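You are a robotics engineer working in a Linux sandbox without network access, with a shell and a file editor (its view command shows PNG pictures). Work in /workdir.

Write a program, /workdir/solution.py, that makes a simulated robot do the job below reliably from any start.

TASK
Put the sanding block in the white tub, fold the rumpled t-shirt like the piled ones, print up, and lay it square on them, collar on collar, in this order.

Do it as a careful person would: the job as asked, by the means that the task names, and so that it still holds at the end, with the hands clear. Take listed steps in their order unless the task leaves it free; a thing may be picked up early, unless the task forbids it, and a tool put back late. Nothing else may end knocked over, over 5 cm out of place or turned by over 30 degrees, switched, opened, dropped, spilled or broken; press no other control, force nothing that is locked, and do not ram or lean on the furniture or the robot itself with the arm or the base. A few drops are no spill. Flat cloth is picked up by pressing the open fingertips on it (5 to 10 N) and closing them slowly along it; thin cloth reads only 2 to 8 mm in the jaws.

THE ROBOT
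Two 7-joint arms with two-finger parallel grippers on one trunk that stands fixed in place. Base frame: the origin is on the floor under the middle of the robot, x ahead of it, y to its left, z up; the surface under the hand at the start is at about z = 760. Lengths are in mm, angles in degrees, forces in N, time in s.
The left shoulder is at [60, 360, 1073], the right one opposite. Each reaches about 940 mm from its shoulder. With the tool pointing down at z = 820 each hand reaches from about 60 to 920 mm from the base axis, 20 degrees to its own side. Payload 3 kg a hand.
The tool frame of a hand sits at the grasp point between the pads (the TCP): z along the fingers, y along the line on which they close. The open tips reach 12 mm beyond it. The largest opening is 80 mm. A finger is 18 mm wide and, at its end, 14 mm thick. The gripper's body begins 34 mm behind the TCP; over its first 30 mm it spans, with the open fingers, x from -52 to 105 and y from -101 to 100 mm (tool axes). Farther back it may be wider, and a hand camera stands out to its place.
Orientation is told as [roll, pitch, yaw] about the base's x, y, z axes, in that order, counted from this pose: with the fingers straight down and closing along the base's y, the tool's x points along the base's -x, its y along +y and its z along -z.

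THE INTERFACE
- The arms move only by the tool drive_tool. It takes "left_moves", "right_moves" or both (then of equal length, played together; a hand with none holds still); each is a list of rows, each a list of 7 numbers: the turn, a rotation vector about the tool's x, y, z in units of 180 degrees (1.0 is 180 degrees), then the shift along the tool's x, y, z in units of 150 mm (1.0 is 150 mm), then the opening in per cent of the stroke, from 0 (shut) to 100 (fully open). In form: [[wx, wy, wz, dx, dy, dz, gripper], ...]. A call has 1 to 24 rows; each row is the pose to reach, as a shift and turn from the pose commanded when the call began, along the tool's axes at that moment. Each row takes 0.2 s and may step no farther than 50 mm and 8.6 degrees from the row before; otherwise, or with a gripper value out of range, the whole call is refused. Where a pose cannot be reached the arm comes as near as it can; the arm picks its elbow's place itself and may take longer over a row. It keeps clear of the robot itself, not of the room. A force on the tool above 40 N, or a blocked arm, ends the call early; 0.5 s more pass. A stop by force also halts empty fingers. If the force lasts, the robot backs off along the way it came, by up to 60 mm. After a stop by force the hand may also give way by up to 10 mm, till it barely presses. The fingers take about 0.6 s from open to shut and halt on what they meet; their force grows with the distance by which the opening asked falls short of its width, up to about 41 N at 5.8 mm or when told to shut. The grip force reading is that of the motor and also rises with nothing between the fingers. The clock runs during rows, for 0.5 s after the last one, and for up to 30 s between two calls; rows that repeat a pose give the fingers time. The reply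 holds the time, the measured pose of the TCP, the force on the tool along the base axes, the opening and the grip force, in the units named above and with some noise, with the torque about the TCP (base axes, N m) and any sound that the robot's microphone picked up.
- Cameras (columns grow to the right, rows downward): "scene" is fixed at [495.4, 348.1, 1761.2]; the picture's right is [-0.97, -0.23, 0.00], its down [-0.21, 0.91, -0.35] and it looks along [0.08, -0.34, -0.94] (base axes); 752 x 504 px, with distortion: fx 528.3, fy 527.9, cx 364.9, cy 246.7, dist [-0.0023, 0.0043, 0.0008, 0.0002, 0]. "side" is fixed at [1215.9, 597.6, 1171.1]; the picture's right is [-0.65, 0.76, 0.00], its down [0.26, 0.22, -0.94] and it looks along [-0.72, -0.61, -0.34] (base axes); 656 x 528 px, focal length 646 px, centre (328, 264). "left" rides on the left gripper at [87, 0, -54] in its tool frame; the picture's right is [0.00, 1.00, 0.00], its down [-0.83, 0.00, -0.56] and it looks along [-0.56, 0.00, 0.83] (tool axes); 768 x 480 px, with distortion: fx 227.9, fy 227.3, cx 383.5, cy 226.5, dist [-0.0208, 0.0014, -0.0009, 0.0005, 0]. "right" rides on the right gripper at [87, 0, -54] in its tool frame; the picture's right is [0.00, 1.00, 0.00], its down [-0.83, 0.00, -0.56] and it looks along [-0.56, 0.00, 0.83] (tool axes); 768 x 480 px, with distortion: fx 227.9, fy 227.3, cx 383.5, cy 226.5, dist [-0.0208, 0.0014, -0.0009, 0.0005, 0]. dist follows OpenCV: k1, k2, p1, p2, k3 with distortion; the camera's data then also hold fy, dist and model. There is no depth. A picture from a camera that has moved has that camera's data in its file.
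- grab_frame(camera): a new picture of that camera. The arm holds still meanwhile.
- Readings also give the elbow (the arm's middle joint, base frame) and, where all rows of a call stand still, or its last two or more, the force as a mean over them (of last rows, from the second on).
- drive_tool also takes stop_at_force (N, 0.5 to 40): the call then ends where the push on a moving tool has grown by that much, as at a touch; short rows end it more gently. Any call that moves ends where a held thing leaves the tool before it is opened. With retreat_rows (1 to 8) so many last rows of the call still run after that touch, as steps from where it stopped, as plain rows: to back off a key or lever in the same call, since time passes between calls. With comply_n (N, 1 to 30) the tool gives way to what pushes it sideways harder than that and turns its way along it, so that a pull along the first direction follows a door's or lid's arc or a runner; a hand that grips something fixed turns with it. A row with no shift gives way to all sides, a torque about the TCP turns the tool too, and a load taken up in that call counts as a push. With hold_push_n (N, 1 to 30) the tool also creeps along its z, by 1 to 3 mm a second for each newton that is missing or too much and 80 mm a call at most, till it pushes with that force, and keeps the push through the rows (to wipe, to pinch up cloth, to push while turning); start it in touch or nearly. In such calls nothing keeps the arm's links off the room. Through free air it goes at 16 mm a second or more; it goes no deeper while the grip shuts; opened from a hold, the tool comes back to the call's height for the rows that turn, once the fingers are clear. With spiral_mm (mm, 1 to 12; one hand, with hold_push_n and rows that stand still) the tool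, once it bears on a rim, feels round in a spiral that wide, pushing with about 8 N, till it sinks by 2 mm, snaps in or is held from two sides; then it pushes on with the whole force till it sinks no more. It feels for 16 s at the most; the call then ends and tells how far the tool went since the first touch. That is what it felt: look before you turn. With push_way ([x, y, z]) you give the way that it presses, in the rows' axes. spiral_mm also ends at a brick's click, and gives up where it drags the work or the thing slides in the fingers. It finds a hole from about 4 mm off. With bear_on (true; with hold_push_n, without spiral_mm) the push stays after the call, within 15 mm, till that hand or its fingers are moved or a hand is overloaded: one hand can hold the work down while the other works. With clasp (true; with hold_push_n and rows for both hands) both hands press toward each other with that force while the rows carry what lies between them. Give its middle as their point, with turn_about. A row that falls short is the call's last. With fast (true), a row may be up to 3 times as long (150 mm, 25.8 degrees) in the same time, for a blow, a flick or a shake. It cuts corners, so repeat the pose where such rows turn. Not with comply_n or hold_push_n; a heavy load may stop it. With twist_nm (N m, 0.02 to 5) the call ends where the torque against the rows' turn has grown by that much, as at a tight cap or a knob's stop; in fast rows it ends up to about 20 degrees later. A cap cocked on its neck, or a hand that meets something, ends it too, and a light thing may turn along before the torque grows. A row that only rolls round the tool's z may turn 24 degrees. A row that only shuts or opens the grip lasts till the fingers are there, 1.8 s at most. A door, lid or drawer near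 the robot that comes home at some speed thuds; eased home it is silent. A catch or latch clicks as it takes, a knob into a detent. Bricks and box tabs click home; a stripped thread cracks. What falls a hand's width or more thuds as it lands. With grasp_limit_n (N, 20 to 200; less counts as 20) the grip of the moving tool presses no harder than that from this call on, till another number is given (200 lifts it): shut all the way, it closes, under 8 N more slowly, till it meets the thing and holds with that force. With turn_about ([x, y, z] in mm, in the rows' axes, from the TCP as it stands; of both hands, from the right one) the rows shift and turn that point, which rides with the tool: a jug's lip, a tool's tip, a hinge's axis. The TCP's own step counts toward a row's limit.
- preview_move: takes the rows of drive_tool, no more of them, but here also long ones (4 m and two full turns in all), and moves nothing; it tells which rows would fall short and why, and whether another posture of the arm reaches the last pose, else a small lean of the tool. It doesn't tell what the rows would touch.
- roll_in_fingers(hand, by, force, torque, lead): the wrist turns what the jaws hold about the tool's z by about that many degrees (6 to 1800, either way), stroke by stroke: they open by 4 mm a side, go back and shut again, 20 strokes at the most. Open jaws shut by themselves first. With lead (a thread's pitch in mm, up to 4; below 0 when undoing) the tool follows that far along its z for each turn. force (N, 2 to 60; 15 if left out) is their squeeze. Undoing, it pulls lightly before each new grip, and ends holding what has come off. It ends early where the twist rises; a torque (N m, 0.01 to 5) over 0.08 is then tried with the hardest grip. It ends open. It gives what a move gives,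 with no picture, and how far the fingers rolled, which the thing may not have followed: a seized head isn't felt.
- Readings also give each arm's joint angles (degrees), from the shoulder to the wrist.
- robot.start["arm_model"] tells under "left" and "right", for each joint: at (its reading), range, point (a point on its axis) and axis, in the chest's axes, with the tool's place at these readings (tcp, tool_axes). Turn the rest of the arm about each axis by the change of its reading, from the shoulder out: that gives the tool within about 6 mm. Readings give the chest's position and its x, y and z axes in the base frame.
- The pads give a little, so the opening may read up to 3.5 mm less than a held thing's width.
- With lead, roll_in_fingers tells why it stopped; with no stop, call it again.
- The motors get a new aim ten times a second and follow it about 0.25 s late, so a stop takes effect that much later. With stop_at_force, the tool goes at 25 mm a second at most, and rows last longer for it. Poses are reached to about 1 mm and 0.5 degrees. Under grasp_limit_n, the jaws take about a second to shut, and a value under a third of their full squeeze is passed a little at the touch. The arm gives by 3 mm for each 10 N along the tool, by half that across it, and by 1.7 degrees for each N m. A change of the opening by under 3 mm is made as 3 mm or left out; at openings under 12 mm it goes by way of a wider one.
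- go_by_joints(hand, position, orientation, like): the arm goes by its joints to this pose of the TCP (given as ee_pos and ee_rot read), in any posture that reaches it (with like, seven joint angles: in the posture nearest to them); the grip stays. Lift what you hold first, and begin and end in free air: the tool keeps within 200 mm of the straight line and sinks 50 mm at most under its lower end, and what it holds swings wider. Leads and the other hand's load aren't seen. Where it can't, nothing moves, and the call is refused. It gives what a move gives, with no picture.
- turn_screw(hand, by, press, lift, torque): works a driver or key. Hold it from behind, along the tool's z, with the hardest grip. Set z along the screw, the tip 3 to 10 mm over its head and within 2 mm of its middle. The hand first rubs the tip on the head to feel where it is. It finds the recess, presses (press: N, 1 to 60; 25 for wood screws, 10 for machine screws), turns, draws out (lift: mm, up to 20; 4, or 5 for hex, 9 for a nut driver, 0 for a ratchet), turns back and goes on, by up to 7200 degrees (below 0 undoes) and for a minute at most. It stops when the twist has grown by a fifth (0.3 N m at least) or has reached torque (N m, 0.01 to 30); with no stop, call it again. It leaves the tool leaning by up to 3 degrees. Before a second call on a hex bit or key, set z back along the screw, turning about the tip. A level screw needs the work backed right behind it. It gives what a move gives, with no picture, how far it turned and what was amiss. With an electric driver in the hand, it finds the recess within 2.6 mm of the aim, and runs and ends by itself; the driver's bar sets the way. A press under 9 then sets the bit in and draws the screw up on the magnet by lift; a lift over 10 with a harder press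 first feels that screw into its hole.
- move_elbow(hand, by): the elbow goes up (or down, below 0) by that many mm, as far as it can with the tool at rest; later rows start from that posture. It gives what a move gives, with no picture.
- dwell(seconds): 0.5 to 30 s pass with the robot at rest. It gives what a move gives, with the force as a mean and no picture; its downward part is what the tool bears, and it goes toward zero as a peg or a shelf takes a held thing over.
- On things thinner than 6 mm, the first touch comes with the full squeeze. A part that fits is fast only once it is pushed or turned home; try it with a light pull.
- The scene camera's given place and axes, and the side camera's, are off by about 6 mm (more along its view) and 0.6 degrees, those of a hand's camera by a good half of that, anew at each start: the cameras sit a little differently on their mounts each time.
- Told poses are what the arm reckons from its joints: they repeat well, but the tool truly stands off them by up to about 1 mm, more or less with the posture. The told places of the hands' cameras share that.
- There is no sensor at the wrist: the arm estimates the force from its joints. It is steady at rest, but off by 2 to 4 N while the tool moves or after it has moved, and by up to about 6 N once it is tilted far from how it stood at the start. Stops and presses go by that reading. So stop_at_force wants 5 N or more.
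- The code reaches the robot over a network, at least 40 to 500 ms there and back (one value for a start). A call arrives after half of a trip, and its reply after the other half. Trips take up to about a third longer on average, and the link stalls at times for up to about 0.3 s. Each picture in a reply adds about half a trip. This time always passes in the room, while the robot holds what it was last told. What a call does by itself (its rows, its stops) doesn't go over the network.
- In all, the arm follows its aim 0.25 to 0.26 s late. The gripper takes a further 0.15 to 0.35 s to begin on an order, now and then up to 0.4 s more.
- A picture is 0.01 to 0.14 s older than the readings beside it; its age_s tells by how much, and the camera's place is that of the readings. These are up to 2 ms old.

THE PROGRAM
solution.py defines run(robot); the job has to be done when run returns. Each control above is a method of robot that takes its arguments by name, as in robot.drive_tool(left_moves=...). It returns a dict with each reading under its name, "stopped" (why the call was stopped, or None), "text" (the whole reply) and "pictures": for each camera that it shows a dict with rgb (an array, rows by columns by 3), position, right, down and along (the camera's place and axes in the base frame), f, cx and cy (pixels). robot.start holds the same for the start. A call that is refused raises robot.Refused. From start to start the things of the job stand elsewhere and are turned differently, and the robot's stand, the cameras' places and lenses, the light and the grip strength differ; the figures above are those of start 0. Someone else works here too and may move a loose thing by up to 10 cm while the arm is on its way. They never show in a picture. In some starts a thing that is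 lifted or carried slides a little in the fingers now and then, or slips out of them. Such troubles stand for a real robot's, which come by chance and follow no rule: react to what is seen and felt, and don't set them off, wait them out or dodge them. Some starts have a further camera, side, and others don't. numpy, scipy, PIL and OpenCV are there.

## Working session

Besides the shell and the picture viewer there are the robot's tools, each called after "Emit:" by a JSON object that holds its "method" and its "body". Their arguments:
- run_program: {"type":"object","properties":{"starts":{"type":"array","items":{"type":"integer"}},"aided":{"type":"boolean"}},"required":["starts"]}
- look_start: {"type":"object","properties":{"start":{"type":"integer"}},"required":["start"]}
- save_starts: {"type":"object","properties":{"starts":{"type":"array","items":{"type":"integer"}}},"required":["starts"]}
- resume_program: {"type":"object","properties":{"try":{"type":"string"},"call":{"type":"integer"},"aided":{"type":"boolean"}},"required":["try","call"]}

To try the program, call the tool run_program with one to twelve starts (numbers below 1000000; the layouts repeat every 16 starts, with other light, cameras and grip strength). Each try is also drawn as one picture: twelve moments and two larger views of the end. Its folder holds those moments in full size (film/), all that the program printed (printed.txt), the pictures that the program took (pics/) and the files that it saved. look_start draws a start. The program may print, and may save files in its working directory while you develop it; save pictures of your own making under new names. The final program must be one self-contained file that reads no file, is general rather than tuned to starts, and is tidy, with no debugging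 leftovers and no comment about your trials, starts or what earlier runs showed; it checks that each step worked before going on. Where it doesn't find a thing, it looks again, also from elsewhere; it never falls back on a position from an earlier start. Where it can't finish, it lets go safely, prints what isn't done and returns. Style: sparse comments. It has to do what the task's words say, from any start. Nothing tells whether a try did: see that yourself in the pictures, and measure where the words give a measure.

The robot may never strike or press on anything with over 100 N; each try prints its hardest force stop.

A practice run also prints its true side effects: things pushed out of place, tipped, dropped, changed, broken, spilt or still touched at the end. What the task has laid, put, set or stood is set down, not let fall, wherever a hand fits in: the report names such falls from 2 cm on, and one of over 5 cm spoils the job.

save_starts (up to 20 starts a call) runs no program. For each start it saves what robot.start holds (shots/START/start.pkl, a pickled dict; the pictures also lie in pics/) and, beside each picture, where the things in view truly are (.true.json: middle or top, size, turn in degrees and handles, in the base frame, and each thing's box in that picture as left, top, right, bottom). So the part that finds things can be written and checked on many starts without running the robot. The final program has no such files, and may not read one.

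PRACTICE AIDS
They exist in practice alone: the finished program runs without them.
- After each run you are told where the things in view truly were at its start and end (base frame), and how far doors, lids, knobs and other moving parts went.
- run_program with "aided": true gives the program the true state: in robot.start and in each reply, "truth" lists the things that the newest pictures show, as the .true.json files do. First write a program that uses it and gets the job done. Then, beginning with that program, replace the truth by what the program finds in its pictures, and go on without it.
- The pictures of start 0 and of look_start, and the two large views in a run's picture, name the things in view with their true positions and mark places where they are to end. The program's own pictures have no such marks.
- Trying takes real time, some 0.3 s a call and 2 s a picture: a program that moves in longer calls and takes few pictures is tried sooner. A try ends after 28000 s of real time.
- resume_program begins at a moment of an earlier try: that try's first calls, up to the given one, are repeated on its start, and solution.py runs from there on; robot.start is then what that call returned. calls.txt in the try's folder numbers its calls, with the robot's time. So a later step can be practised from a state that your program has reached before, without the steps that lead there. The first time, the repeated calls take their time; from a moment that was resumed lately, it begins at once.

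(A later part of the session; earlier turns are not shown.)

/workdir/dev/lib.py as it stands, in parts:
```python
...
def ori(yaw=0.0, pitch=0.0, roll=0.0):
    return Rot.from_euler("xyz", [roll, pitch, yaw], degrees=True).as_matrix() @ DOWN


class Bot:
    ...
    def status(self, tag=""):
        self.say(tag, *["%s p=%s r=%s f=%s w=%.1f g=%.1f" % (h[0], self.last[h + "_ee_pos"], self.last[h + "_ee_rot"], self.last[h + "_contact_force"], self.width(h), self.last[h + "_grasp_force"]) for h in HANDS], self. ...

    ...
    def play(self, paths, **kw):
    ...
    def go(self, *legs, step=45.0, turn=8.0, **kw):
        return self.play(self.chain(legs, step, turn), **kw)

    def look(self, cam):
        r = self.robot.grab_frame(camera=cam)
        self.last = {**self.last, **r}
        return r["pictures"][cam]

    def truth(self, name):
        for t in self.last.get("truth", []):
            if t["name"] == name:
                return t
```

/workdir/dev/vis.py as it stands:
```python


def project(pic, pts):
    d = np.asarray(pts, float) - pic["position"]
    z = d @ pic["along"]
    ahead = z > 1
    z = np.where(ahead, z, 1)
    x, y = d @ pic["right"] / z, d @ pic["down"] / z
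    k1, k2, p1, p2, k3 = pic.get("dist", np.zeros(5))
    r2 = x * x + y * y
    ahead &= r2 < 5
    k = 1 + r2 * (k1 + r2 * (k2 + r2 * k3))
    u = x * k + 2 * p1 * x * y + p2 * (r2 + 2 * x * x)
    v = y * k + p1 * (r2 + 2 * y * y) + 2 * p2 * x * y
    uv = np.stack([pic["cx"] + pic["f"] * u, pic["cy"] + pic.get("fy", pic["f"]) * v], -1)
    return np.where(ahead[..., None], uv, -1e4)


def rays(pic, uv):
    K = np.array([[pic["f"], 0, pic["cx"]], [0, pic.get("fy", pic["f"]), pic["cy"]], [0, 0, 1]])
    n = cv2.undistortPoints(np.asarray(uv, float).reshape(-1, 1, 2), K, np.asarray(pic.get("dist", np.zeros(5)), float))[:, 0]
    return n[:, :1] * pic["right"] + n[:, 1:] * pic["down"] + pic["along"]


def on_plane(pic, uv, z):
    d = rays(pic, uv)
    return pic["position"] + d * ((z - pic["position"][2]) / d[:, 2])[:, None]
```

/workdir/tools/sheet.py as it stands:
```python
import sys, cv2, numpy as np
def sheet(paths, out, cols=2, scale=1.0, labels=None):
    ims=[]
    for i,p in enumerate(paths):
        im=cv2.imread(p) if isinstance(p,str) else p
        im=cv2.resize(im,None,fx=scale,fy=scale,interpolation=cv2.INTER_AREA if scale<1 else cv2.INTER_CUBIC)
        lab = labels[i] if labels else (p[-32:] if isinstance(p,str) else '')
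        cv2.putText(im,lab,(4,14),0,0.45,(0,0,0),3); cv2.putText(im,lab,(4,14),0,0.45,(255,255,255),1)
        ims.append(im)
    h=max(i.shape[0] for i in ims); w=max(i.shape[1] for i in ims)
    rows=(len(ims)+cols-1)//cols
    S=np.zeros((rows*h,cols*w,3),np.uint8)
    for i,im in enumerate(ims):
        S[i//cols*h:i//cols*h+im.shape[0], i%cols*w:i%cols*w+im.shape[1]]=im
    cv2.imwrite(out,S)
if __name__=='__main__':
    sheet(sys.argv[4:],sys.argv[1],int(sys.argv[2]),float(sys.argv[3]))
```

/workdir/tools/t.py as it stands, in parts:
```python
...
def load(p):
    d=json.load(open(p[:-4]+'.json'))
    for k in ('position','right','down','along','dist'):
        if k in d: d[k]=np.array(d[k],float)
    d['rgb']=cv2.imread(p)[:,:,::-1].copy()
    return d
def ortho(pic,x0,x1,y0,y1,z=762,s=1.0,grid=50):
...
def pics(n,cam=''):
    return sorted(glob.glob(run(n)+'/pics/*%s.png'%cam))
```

View /workdir/view/a.jpg

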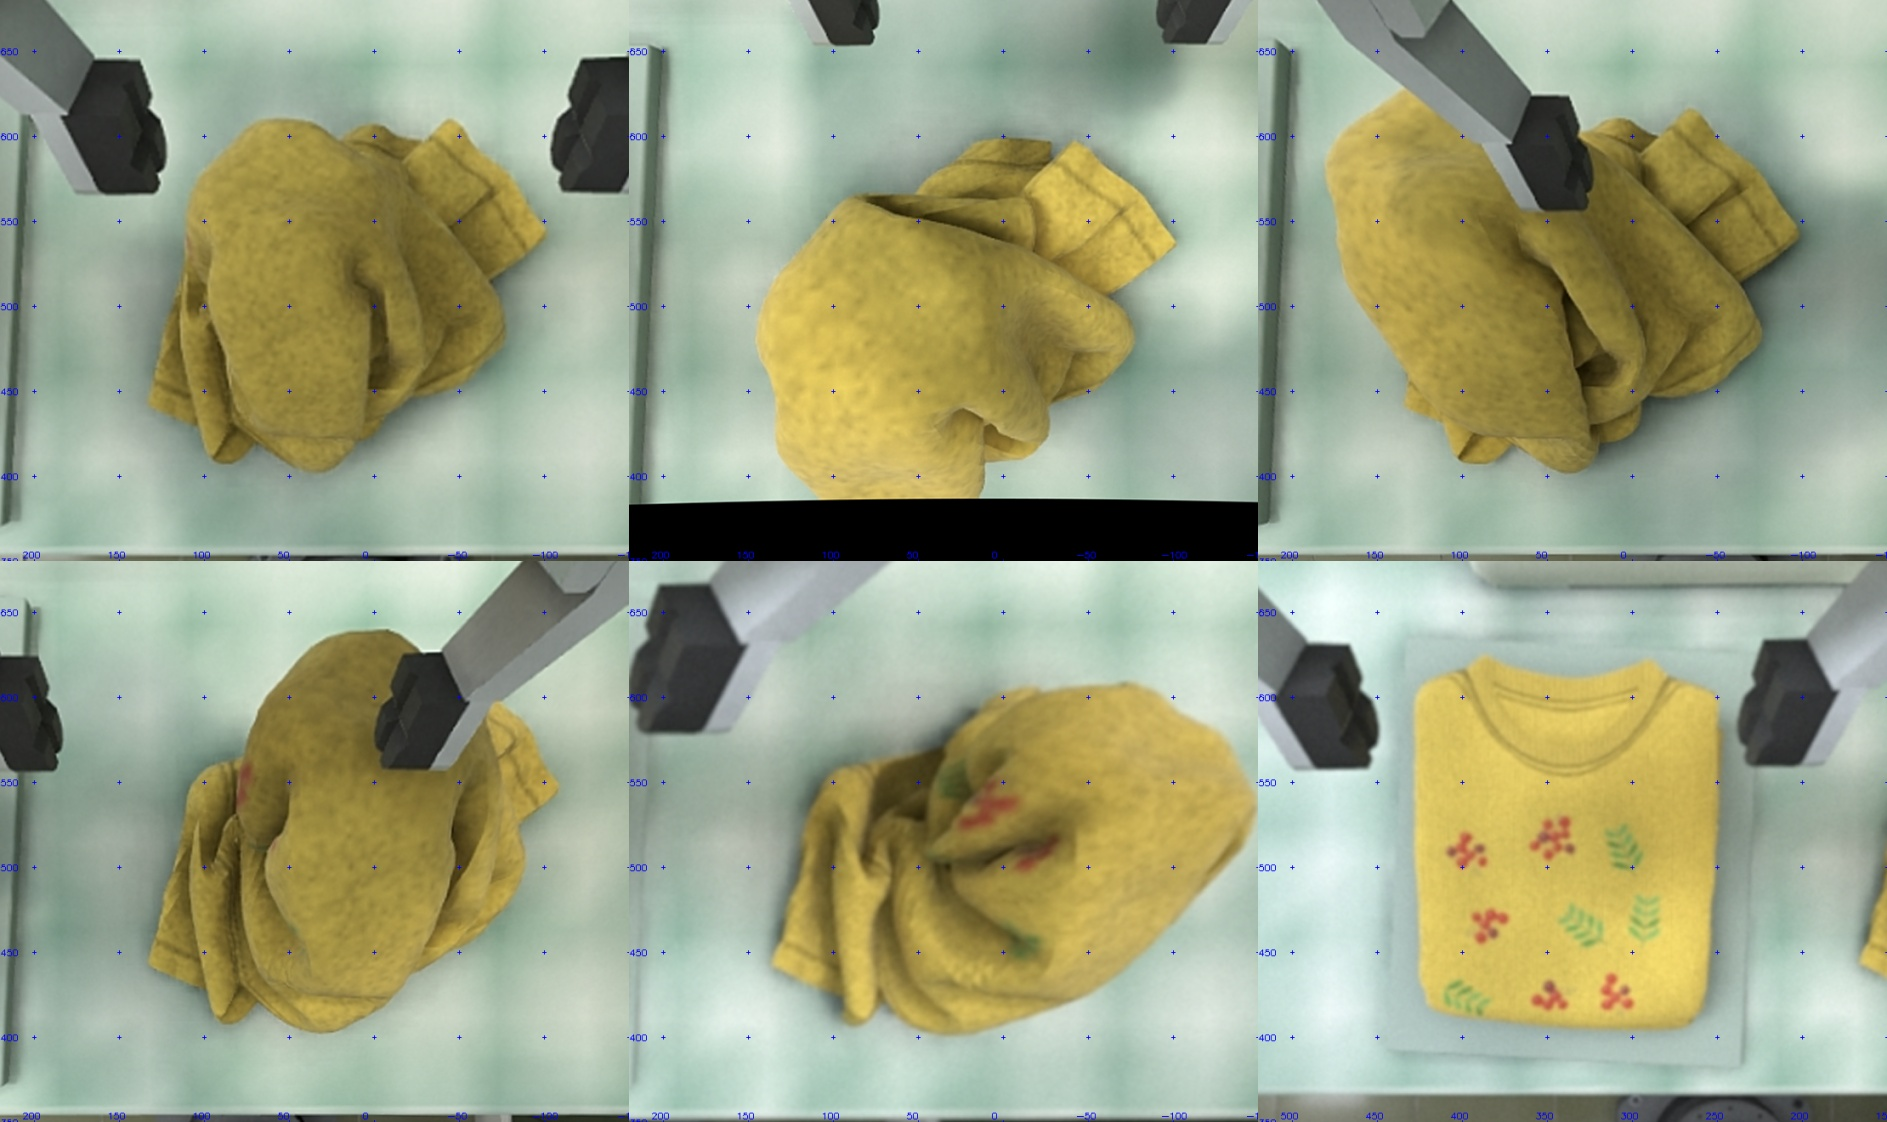

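```bash
cd /workdir; cat > dev/prim.py <<'E'


TABLE = 760.0
TIP = TABLE + 12


def pinch(b, goals, opening=45, push=7, z=TIP, over=40, steps=4):
    g = opening / 0.8
    b.go({h: ([*xy, z + over], R, g) for h, (xy, R) in goals.items()}, {**{h: ([*xy, z + 6],) for h, (xy, R) in goals.items()}, "step": 20})
    b.status("near")
    b.play({h: [(*b.aim[h], g)] * 4 + [(*b.aim[h], g * (1 - k / steps)) for k in range(1, steps + 1)] for h in goals}, hold_push_n=push)
    b.status("pinched")
E
cat > tools/mk.sh <<'E'
#!/bin/bash
cd /workdir; cat dev/lib.py dev/vis.py dev/prim.py - > solution.py
E
tools/mk.sh <<'E'

def run(robot):
    b = Bot(robot)
    b.go({"right": ([602, -239, 850], ori(-26+90)), "left": ([455, 300, 1000],)}, {"right": ([602, -239, 780],), "step": 25}, {"right": (None, None, 0)})
    b.status("block")
    b.go({"right": ([602, -239, 950],)}, {"right": ([755, 160, 950], Rot.from_rotvec(np.radians(25)*np.array([0.6,-0.8,0])).as_matrix() @ ori(36))}, {"right": ([755, 160, 800],), "step": 25})
    b.status("tub")
    b.go({"right": ([755, 160, 778],), "step": 5}, stop_at_force=6)
    b.status("tub")
    b.go({"right": (None, None, 100)}, {"right": ([735, 145, 950],)}, {"right": ([558, -62, 900], ori(-40))})
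    pinch(b, {"right": ([558, -62], ori(40))})
    b.go({"right": ([570, -110, 800],), "step": 20})
    b.status("r")
    b.go({"left": ([460, 115, 900], ori(80))})
    b.look("left")
    pinch(b, {"left": ([465, 116], ori(80))})
    b.go({"right": ([550, -200, 950], ori(0)), "left": ([480, 100, 950], ori(40))}, {"right": ([500, -330, 1300], ori(0)), "left": ([500, 100, 1300], ori(0))}, step=40)
    b.status("up")
    b.look("side"); b.look("scene"); b.look("left"); b.look("right")
E
```

```text
(no output)
```

Emit:
{"method": "run_program", "body": {"starts": [0], "aided": true}}

```text
start 0: the program ran to its end; ended at 42 s after 16 calls; force stops 0; side effects: shirt is still touched; sanding block was let fall 3 cm into its place; picture: runs/005_start0/film.png
truly, at the start (base frame, mm): sanding block middle [602.0, -239.0, 774.0], turned -116.0 degrees; shirt tub top [816.0, 253.0, 764.0], turned -90.0 degrees; yellow t-shirt middle [502.0, 30.0, 792.0], its own corners (two of the hem, then the upper outer ends) [[423.0, 34.0, 761.0], [496.0, 34.0, 761.0], [540.0, -74.0, 761.0], [456.0, 112.0, 761.0]], the middle of its top edge [583.0, -2.0, 765.0], 20% lying open; folded yellow t-shirt middle [519.0, 337.0, 800.0], turned -92.0 degrees; folded yellow t-shirt middle [518.0, 326.0, 779.0], turned -94.0 degrees; shirt pile board middle [518.0, 332.0, 764.0], turned -93.0 degrees; drying box door middle [901.0, -226.0, 887.0], turned to 0.0 degrees (shut 0.0, open 110.0); drying box plug middle [820.0, -598.0, 920.0], turned 180.0 degrees; drying box knob middle [894.0, -404.0, 840.0], turned to -35.0 degrees (shut -35.0, open 35.0); white tub middle [816.0, 253.0, 800.0], turned -90.0 degrees; paint cup middle [820.0, 450.0, 790.0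], turned -90.0 degrees; drying box cord middle [871.0, -540.0, 791.0]
truly, at the end (base frame, mm): sanding block middle [759.0, 160.0, 778.0], turned -142.0 degrees; shirt tub top [809.0, 241.0, 764.0], turned -89.0 degrees; yellow t-shirt middle [486.0, -103.0, 1214.0], its own corners (two of the hem, then the upper outer ends) [[451.0, 28.0, 1035.0], [478.0, -251.0, 1037.0], [481.0, -330.0, 1284.0], [495.0, 97.0, 1293.0]], the middle of its top edge [513.0, -105.0, 1200.0], 18% lying open
truly, parts that move: drying box door turns from 0 (shut) to 110 (open) degrees: 0 at the start, 0 to 0 on the way, 0 at the end; drying box knob turns from -35 (shut) to 35 (open) degrees: -35 at the start, -35 to -35 on the way, -35 at the end; press plate slides from 0 (shut) to 14 (open) mm: -0 at the start, -0 to -0 on the way, -0 at the end; press ram slides from 0 (shut) to 36 (open) mm: 0 at the start, 0 to 0 on the way, 0 at the end; kitchen scale tare button slides from 0 (shut) to 2 (open) mm: -0 at the start, -0 to -0 on the way, -0 at the end; press screw turns from 0 (shut) to 1620 (open) degrees: 0 at the start, 0 to 0 on the way, 0 at the end
[4.4/3] block l p=[455.3, 300.2, 999.8] r=[0.1, 0.0, 0.0] f=[-0.2, -0.7, 1.3] w=80.0 g=0.1 r p=[602.1, -238.6, 779.7] r=[-0.1, 0.2, 63.8] f=[0.6, -0.4, 1.2] w=52.4 g=41.1 None
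[9.1/8] tub l p=[454.5, 299.7, 1000.2] r=[0.1, 0.0, 0.0] f=[1.1, 0.4, 0.5] w=80.0 g=0.0 r p=[756.4, 160.9, 815.0] r=[0.1, -25.1, 36.1] f=[-3.1, -3.5, 19.5] w=52.4 g=41.0 None
[10.2/10] tub l p=[455.0, 300.0, 999.9] r=[0.0, 0.0, 0.0] f=[1.3, 0.2, 1.9] w=80.0 g=0.0 r p=[756.2, 161.3, 815.1] r=[0.2, -24.9, 36.0] f=[0.0, -0.9, 2.0] w=52.4 g=40.3 stopped in row 2 (right hand): the force on the tool changed by as much as was asked; the commanded pose now lies on the row's line, as far along as the tool got
[17.7/19] near l p=[454.8, 299.8, 1000.1] r=[0.1, 0.0, 0.0] f=[-0.3, 0.4, -0.5] w=80.0 g=0.2 r p=[557.6, -62.2, 777.4] r=[0.2, -0.3, 40.1] f=[-0.2, -1.1, 2.8] w=45.0 g=0.0 None
[26.8/57] pinched l p=[454.9, 299.9, 1000.0] r=[0.0, 0.0, 0.0] f=[0.2, 0.6, -1.0] w=80.0 g=0.1 r p=[557.9, -61.6, 776.3] r=[0.5, -0.2, 40.1] f=[-0.7, 0.5, 7.1] w=4.0 g=9.3 None
[28.2/64] r l p=[455.0, 299.9, 999.9] r=[0.0, 0.0, 0.0] f=[0.8, 0.5, 0.1] w=80.0 g=0.0 r p=[570.0, -110.6, 798.8] r=[0.5, -0.1, 40.0] f=[-0.1, -0.3, -0.3] w=4.0 g=9.2 None
[32.9/84] near l p=[465.4, 115.9, 778.7] r=[-0.1, 0.2, 79.9] f=[2.0, 1.0, 4.3] w=45.0 g=0.0 r p=[570.0, -110.7, 798.5] r=[0.4, 0.0, 40.0] f=[-1.5, -0.4, 0.7] w=4.0 g=9.3 None
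[36.5/103] pinched l p=[465.7, 115.7, 776.7] r=[-0.3, 0.2, 80.1] f=[1.6, -0.2, 6.5] w=4.0 g=41.1 r p=[570.0, -110.7, 798.4] r=[0.4, 0.0, 40.0] f=[-1.4, -0.3, 0.7] w=4.0 g=8.5 None
[40.4/136] up l p=[500.8, 97.1, 1299.5] r=[-0.1, 0.1, -0.1] f=[1.5, -4.7, -0.5] w=3.7 g=41.4 r p=[496.7, -327.0, 1300.1] r=[0.1, -0.3, 0.0] f=[0.5, 3.5, 0.7] w=4.3 g=10.4 None
```

```bash
cd /workdir; cat runs/005*/calls.txt;  python3 tools/sheet.py view/a.jpg 3 0.85 $(ls runs/005*/pics/*.png | grep -v /000_)
```

```text
1 4.4 s drive_tool
2 9.1 s drive_tool
3 10.2 s drive_tool
4 14.4 s drive_tool
5 17.7 s drive_tool
6 26.8 s drive_tool
7 28.2 s drive_tool
8 31.1 s drive_tool
9 31.3 s grab_frame
10 32.9 s drive_tool
11 36.5 s drive_tool
12 40.4 s drive_tool
13 40.6 s grab_frame
14 41.0 s grab_frame
15 41.3 s grab_frame
16 41.6 s grab_frame
```

View /workdir/view/a.jpg

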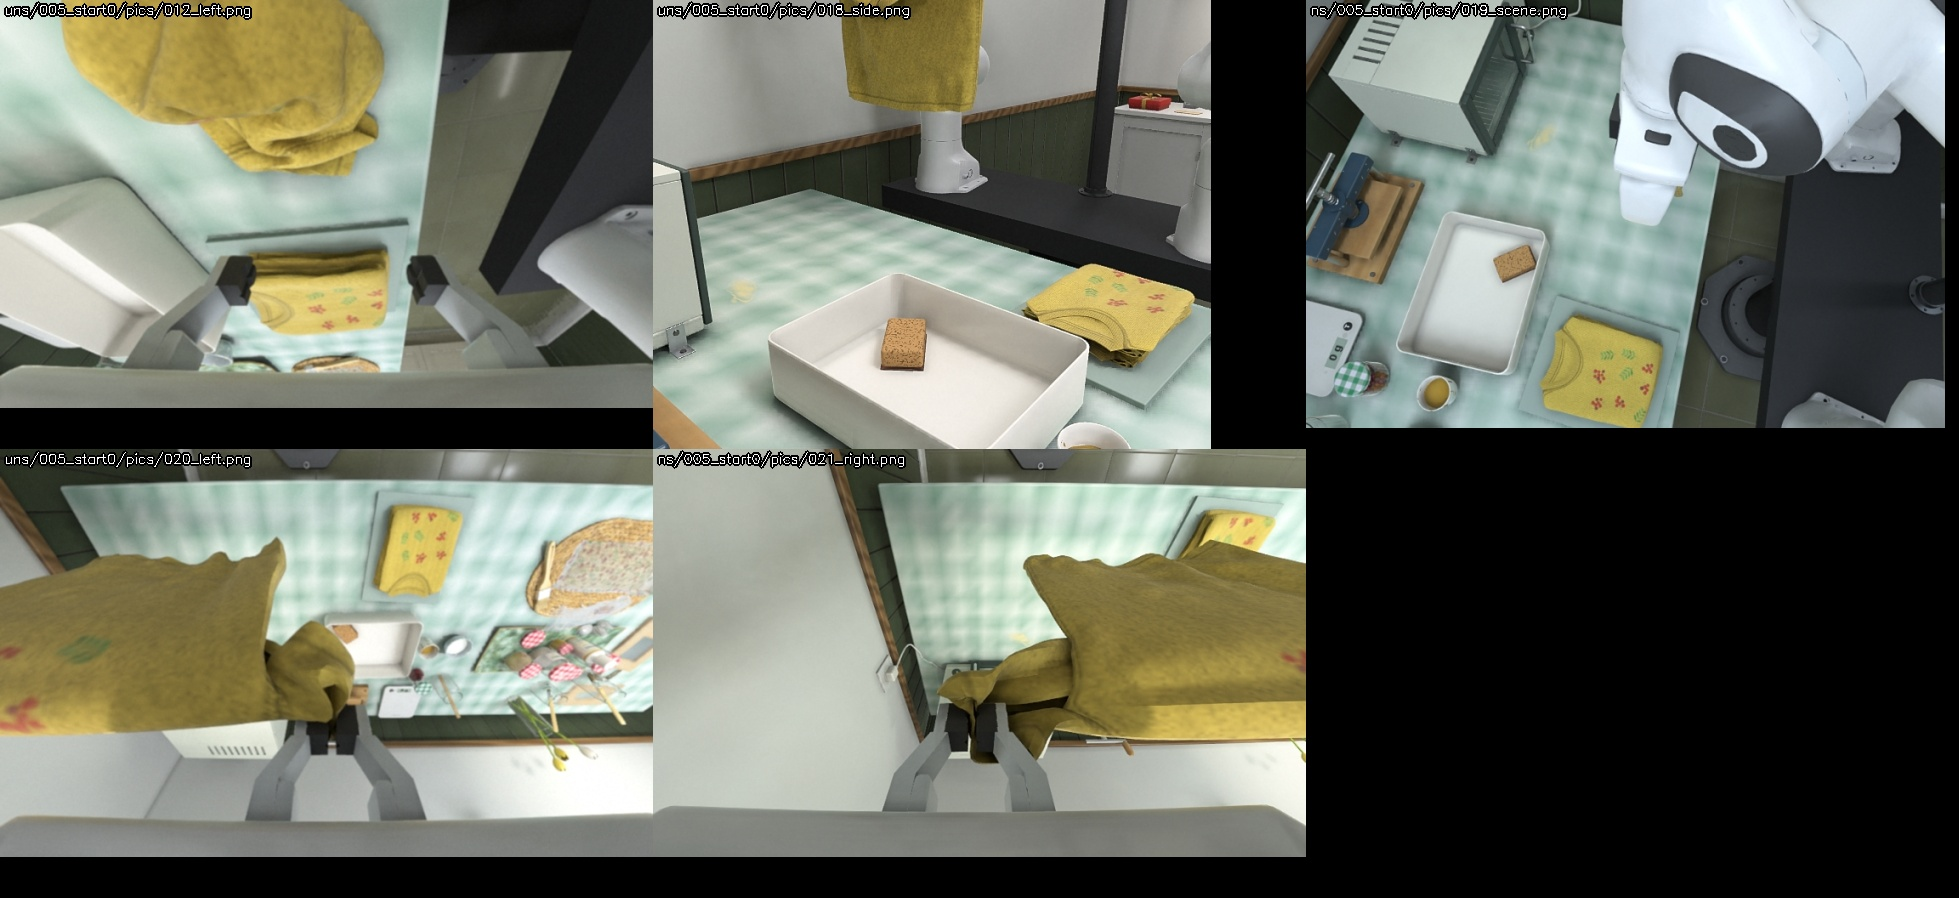

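```bash
cd /workdir; tools/mk.sh <<'E'

def run(robot):
    b = Bot(robot)
    def two(x, z, yl=85, yr=-335, **k):
        return {"left": ([x, yl, z], ori(0)), "right": ([x, yr, z], ori(0)), **k}
    b.go(two(790, 1060), two(760, 1010, step=25), two(480, 790, step=30))
    b.status("laid")
    b.look("side")
    b.go({"left": (None, None, 50), "right": (None, None, 50)}, two(480, 850), {"left": ([400, 420, 1150],), "right": ([640, -130, 1120], ori(0, 20), 100)})
    b.look("right"); b.look("side")
    b.go({"right": ([400, -400, 1200],)})
    b.look("scene")
    print(b.truth("yellow t-shirt"))
E
```

```text
(no output)
```

Emit:
{"method": "resume_program", "body": {"try": "runs/005_start0", "call": 12, "aided": true}}

```text
start 0: the program ran to its end; ended at 56 s after 7 calls; force stops 0; side effects: sanding block was let fall 3 cm into its place; picture: runs/006_start0/film.png
truly, at the start (base frame, mm): sanding block middle [602.0, -239.0, 774.0], turned -116.0 degrees; shirt tub top [816.0, 253.0, 764.0], turned -90.0 degrees; yellow t-shirt middle [502.0, 30.0, 792.0], its own corners (two of the hem, then the upper outer ends) [[423.0, 34.0, 761.0], [496.0, 34.0, 761.0], [540.0, -74.0, 761.0], [456.0, 112.0, 761.0]], the middle of its top edge [583.0, -2.0, 765.0], 20% lying open; folded yellow t-shirt middle [519.0, 337.0, 800.0], turned -92.0 degrees; folded yellow t-shirt middle [518.0, 326.0, 779.0], turned -94.0 degrees; shirt pile board middle [518.0, 332.0, 764.0], turned -93.0 degrees; drying box door middle [901.0, -226.0, 887.0], turned to 0.0 degrees (shut 0.0, open 110.0); drying box plug middle [820.0, -598.0, 920.0], turned 180.0 degrees; drying box knob middle [894.0, -404.0, 840.0], turned to -35.0 degrees (shut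 -35.0, open 35.0); white tub middle [816.0, 253.0, 800.0], turned -90.0 degrees; paint cup middle [820.0, 450.0, 790.0], turned -90.0 degrees; drying box cord middle [871.0, -540.0, 791.0]
truly, at the end (base frame, mm): sanding block middle [759.0, 160.0, 778.0], turned -142.0 degrees; shirt tub top [809.0, 241.0, 764.0], turned -89.0 degrees; yellow t-shirt middle [535.0, -123.0, 767.0], its own corners (two of the hem, then the upper outer ends) [[695.0, 37.0, 762.0], [709.0, -249.0, 762.0], [473.0, -335.0, 766.0], [462.0, 80.0, 777.0]], the middle of its top edge [575.0, -128.0, 766.0], 63% lying open; folded yellow t-shirt middle [519.0, 337.0, 800.0], turned -92.0 degrees; folded yellow t-shirt middle [518.0, 326.0, 779.0], turned -94.0 degrees; shirt pile board middle [518.0, 332.0, 764.0], turned -93.0 degrees
truly, parts that move: drying box door turns from 0 (shut) to 110 (open) degrees: 0 at the start, 0 to 0 on the way, 0 at the end; drying box knob turns from -35 (shut) to 35 (open) degrees: -35 at the start, -35 to -35 on the way, -35 at the end; press plate slides from 0 (shut) to 14 (open) mm: -0 at the start, -0 to -0 on the way, -0 at the end; press ram slides from 0 (shut) to 36 (open) mm: 0 at the start, 0 to 0 on the way, 0 at the end; kitchen scale tare button slides from 0 (shut) to 2 (open) mm: -0 at the start, -0 to -0 on the way, -0 at the end; press screw turns from 0 (shut) to 1620 (open) degrees: 0 at the start, 0 to 0 on the way, 0 at the end
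[46.1/22] laid l p=[480.6, 86.8, 790.3] r=[0.2, 0.1, -0.1] f=[2.1, -6.0, 1.5] w=4.0 g=40.8 r p=[480.3, -337.8, 790.0] r=[-0.3, 0.0, 0.1] f=[-0.3, 4.3, 2.4] w=4.3 g=11.1 None
{'name': 'yellow t-shirt', 'centre': [535.0, -123.0, 767.0], 'corners': [[710.0, -256.0, 771.0], [695.0, 37.0, 762.0], [439.0, 85.0, 766.0], [456.0, -346.0, 762.0]], 'top_z': 794.0, 'own_corners': [[695.0, 37.0, 762.0], [709.0, -249.0, 762.0], [473.0, -335.0, 766.0], [462.0, 80.0, 777.0]], 'lies_open': 0.63, 'neck': [575.0, -128.0, 766.0]}
```

```bash
cd /workdir; ls runs/006*/pics;  python3 tools/sheet.py view/a.jpg 2 1.1 $(ls runs/006*/pics/*.png | tail -4)
```

```text
021_side.json
021_side.png
024_right.json
024_right.png
025_side.json
025_side.png
027_scene.json
027_scene.png
```

View /workdir/view/a.jpg

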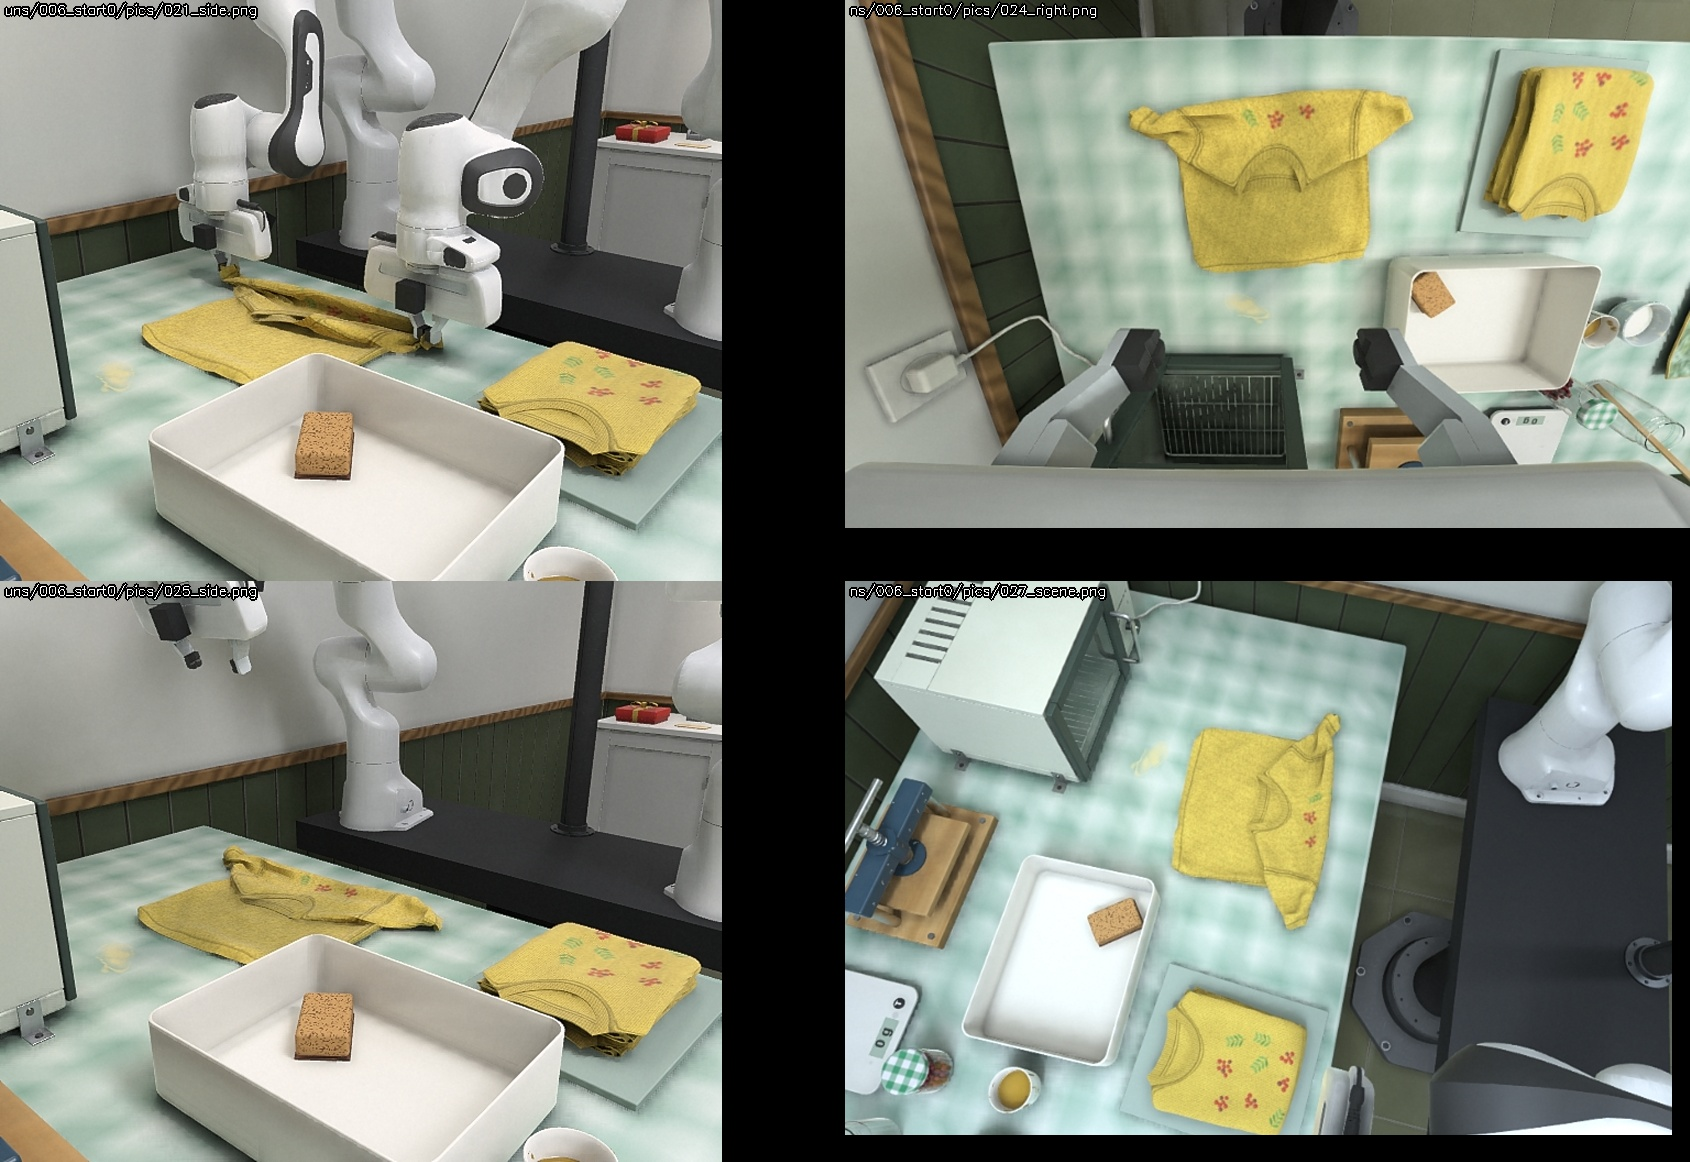

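```bash
cd /workdir; python3 - <<'E'
exec(open('/workdir/tools/t.py').read())
ims=[ortho(load(p),350,850,-420,180,s=1.6,z=765) for p in [pics(6,'right')[-1],pics(6,'scene')[-1]]]
sheet(ims,'view/a.jpg',2,1)
E
```

```text
(no output)
```

View /workdir/view/a.jpg

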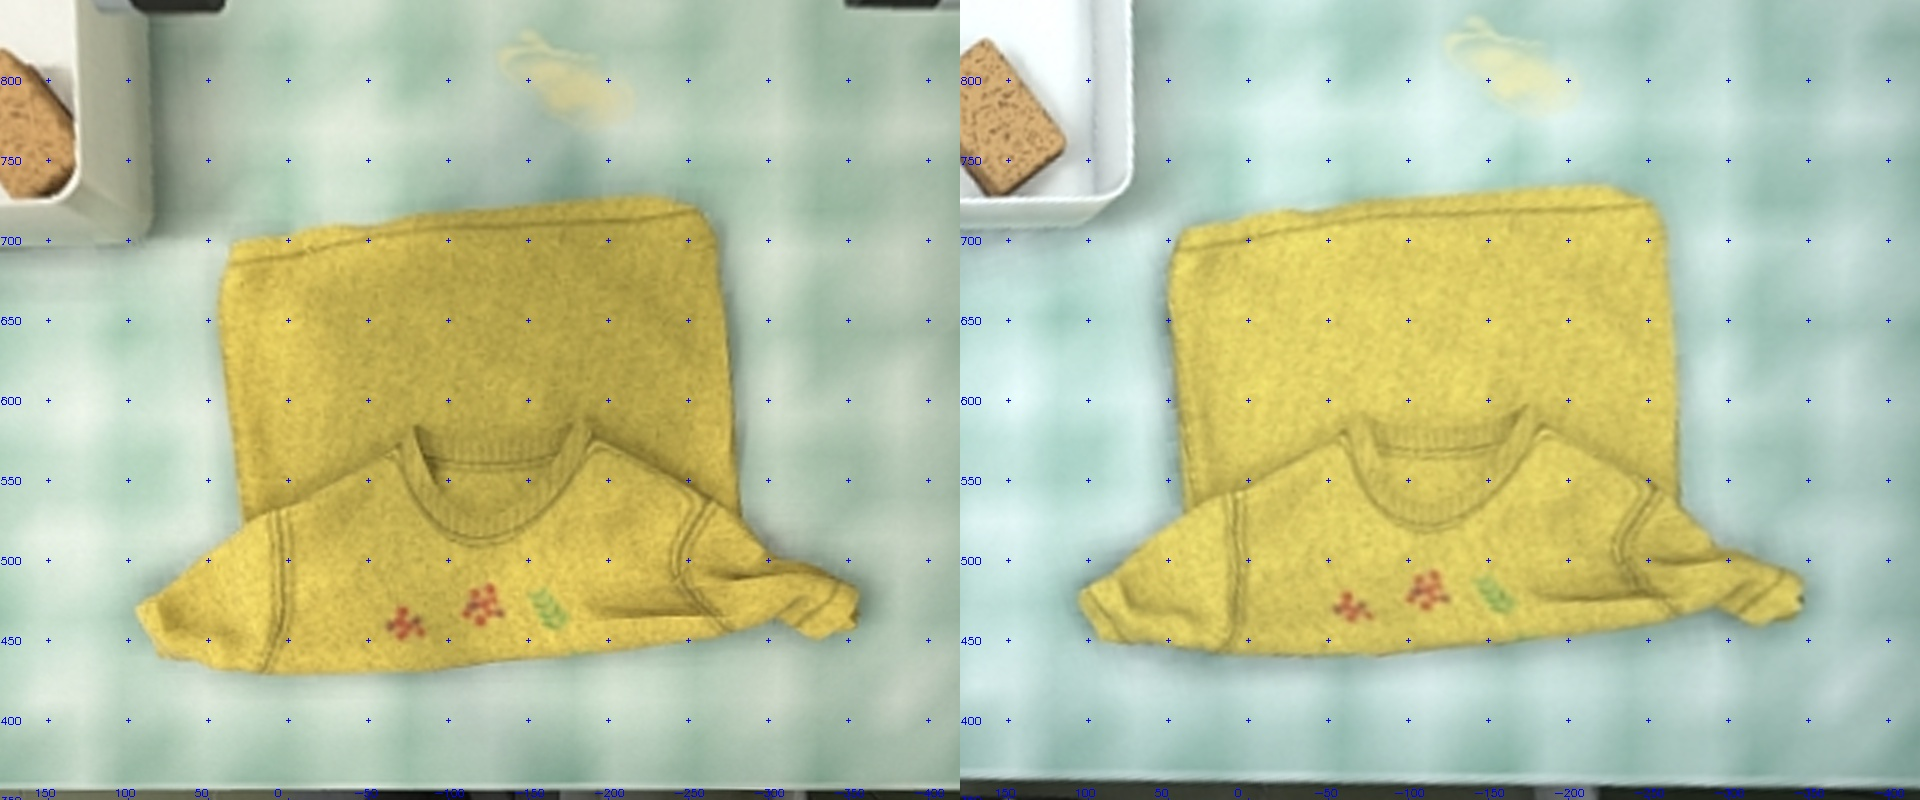

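```bash
cd /workdir; cat runs/006*/calls.txt; cat > dev/prim.py <<'E'


TABLE = 760.0
TIP = TABLE + 12


def pinch(b, goals, opening=40, push=7, z=TIP, over=40, shut=(0,), settle=3):
    g = opening / 0.8
    b.go({h: ([*xy, z + over], R, g) for h, (xy, R) in goals.items()}, {**{h: ([*xy, z + 6],) for h, (xy, R) in goals.items()}, "step": 20})
    b.status("near")
    b.play({h: [(*b.aim[h], g)] * settle + [(*b.aim[h], s / 0.8) for s in shut] for h in goals}, hold_push_n=push)
    b.status("pinched")


def overview(b, x=640, y=-130):
    b.go({"left": ([450, 400, 1100], ori(0)), "right": ([x, y, 1120], ori(0, 20), 100)})
    b.look("right")
    print(b.truth("yellow t-shirt"))
E
tools/mk.sh <<'E'

def run(robot):
    b = Bot(robot)
    def two(x, z, yl=10, yr=-255, **k):
        return {"left": ([x, yl, z], ori(0)), "right": ([x, yr, z], ori(0)), **k}
    b.go({"left": ([683, 22, 900], ori(-30), 50), "right": ([706, -248, 900], ori(0), 50)})
    pinch(b, {"left": ([683, 22], ori(-30)), "right": ([706, -248], ori(0))})
    b.go({"left": ([670, 22, 830], ori(-20)), "right": ([690, -248, 830], ori(0))})
    b.look("left"); b.look("right")
    b.go(two(520, 1050), two(420, 1230))
    b.status("hang")
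    b.look("side"); b.look("right")
    b.go(two(380, 1190), two(420, 1130, step=30), two(700, 830, step=35), two(800, 800, step=30))
    b.status("laid")
    b.look("side"); b.look("scene"); b.look("right")
    b.go(two(800, 782), {"left": (None, None, 50), "right": (None, None, 50)}, two(790, 900))
    overview(b)
E
```

```text
1 4.4 s drive_tool
2 9.1 s drive_tool
3 10.2 s drive_tool
4 14.4 s drive_tool
5 17.7 s drive_tool
6 26.8 s drive_tool
7 28.2 s drive_tool
8 31.1 s drive_tool
9 31.3 s grab_frame
10 32.9 s drive_tool
11 36.5 s drive_tool
12 40.4 s drive_tool
13 46.1 s drive_tool
14 46.3 s grab_frame
15 51.6 s drive_tool
16 51.8 s grab_frame
17 52.1 s grab_frame
18 55.5 s drive_tool
19 55.7 s grab_frame
```

Emit:
{"method": "resume_program", "body": {"try": "runs/006_start0", "call": 18, "aided": true}}

```text
start 0: the program ran to its end; ended at 81 s after 16 calls; force stops 1, the hardest at 40 N; side effects: sanding block was let fall 3 cm into its place; picture: runs/007_start0/film.png
truly, at the start (base frame, mm): sanding block middle [602.0, -239.0, 774.0], turned -116.0 degrees; shirt tub top [816.0, 253.0, 764.0], turned -90.0 degrees; yellow t-shirt middle [502.0, 30.0, 792.0], its own corners (two of the hem, then the upper outer ends) [[423.0, 34.0, 761.0], [496.0, 34.0, 761.0], [540.0, -74.0, 761.0], [456.0, 112.0, 761.0]], the middle of its top edge [583.0, -2.0, 765.0], 20% lying open; folded yellow t-shirt middle [519.0, 337.0, 800.0], turned -92.0 degrees; folded yellow t-shirt middle [518.0, 326.0, 779.0], turned -94.0 degrees; shirt pile board middle [518.0, 332.0, 764.0], turned -93.0 degrees; drying box door middle [901.0, -226.0, 887.0], turned to 0.0 degrees (shut 0.0, open 110.0); drying box plug middle [820.0, -598.0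, 920.0], turned 180.0 degrees; drying box knob middle [894.0, -404.0, 840.0], turned to -35.0 degrees (shut -35.0, open 35.0); white tub middle [816.0, 253.0, 800.0], turned -90.0 degrees; paint cup middle [820.0, 450.0, 790.0], turned -90.0 degrees; drying box cord middle [871.0, -540.0, 791.0]
truly, at the end (base frame, mm): sanding block middle [752.0, 185.0, 778.0], turned -146.0 degrees; shirt tub top [807.0, 264.0, 764.0], turned -93.0 degrees; yellow t-shirt middle [535.0, -123.0, 767.0], its own corners (two of the hem, then the upper outer ends) [[695.0, 37.0, 762.0], [709.0, -249.0, 762.0], [473.0, -335.0, 766.0], [462.0, 80.0, 777.0]], the middle of its top edge [575.0, -128.0, 766.0], 63% lying open; folded yellow t-shirt middle [519.0, 337.0, 800.0], turned -92.0 degrees; folded yellow t-shirt middle [518.0, 326.0, 779.0], turned -94.0 degrees; shirt pile board middle [518.0, 332.0, 764.0], turned -93.0 degrees; drying box door middle [901.0, -226.0, 887.0], turned to 0.0 degrees (shut 0.0, open 110.0)
truly, parts that move: drying box door turns from 0 (shut) to 110 (open) degrees: 0 at the start, 0 to 0 on the way, 0 at the end; drying box knob turns from -35 (shut) to 35 (open) degrees: -35 at the start, -35 to -35 on the way, -35 at the end; press plate slides from 0 (shut) to 14 (open) mm: -0 at the start, -0 to -0 on the way, -0 at the end; press ram slides from 0 (shut) to 36 (open) mm: 0 at the start, 0 to 0 on the way, 0 at the end; press screw turns from 0 (shut) to 1620 (open) degrees: 0 at the start, 0 to 0 on the way, 0 at the end
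[61.1/4] near l p=[684.3, 24.2, 805.1] r=[0.4, 0.2, -29.7] f=[0.7, 0.0, 0.2] w=40.0 g=0.0 r p=[705.9, -249.5, 804.2] r=[0.1, 0.2, -0.2] f=[-0.8, -0.6, -0.1] w=40.0 g=0.0 stopped in row 4 (left hand): the force on the tool passed its limit at 40 N (the readings are from after the stop); the commanded pose is now the measured one
[63.0/7] pinched l p=[684.2, 24.3, 804.8] r=[0.8, 0.3, -29.6] f=[2.2, 0.5, 5.2] w=0.0 g=31.7 r p=[705.8, -249.8, 796.6] r=[0.2, 0.1, -0.2] f=[0.3, 0.0, 1.5] w=0.0 g=31.6 None
[67.9/12] hang l p=[421.7, 13.3, 1226.9] r=[-0.5, 0.2, -0.2] f=[1.3, -0.9, 1.5] w=0.0 g=31.9 r p=[419.4, -254.9, 1229.5] r=[0.1, -0.1, -0.3] f=[-0.6, 0.1, 0.7] w=0.0 g=32.0 None
[73.8/19] laid l p=[783.5, 9.0, 804.7] r=[0.4, -0.1, 0.1] f=[-3.1, -2.5, 9.8] w=0.0 g=31.9 r p=[799.5, -255.2, 800.3] r=[0.2, 0.1, -0.2] f=[-0.7, -0.6, 0.2] w=0.0 g=31.8 None
{'name': 'yellow t-shirt', 'centre': [535.0, -123.0, 767.0], 'corners': [[710.0, -256.0, 771.0], [695.0, 37.0, 762.0], [439.0, 85.0, 766.0], [456.0, -346.0, 762.0]], 'top_z': 794.0, 'own_corners': [[695.0, 37.0, 762.0], [709.0, -249.0, 762.0], [473.0, -335.0, 766.0], [462.0, 80.0, 777.0]], 'lies_open': 0.63, 'neck': [575.0, -128.0, 766.0]}
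```

```bash
cd /workdir; ls runs/007*/pics;  python3 tools/sheet.py view/a.jpg 3 0.85 $(ls runs/007*/pics/*.png | tail -8)
```

```text
033_left.json
033_left.png
034_right.json
034_right.png
037_side.json
037_side.png
038_right.json
038_right.png
041_side.json
041_side.png
042_scene.json
042_scene.png
043_right.json
043_right.png
047_right.json
047_right.png
```

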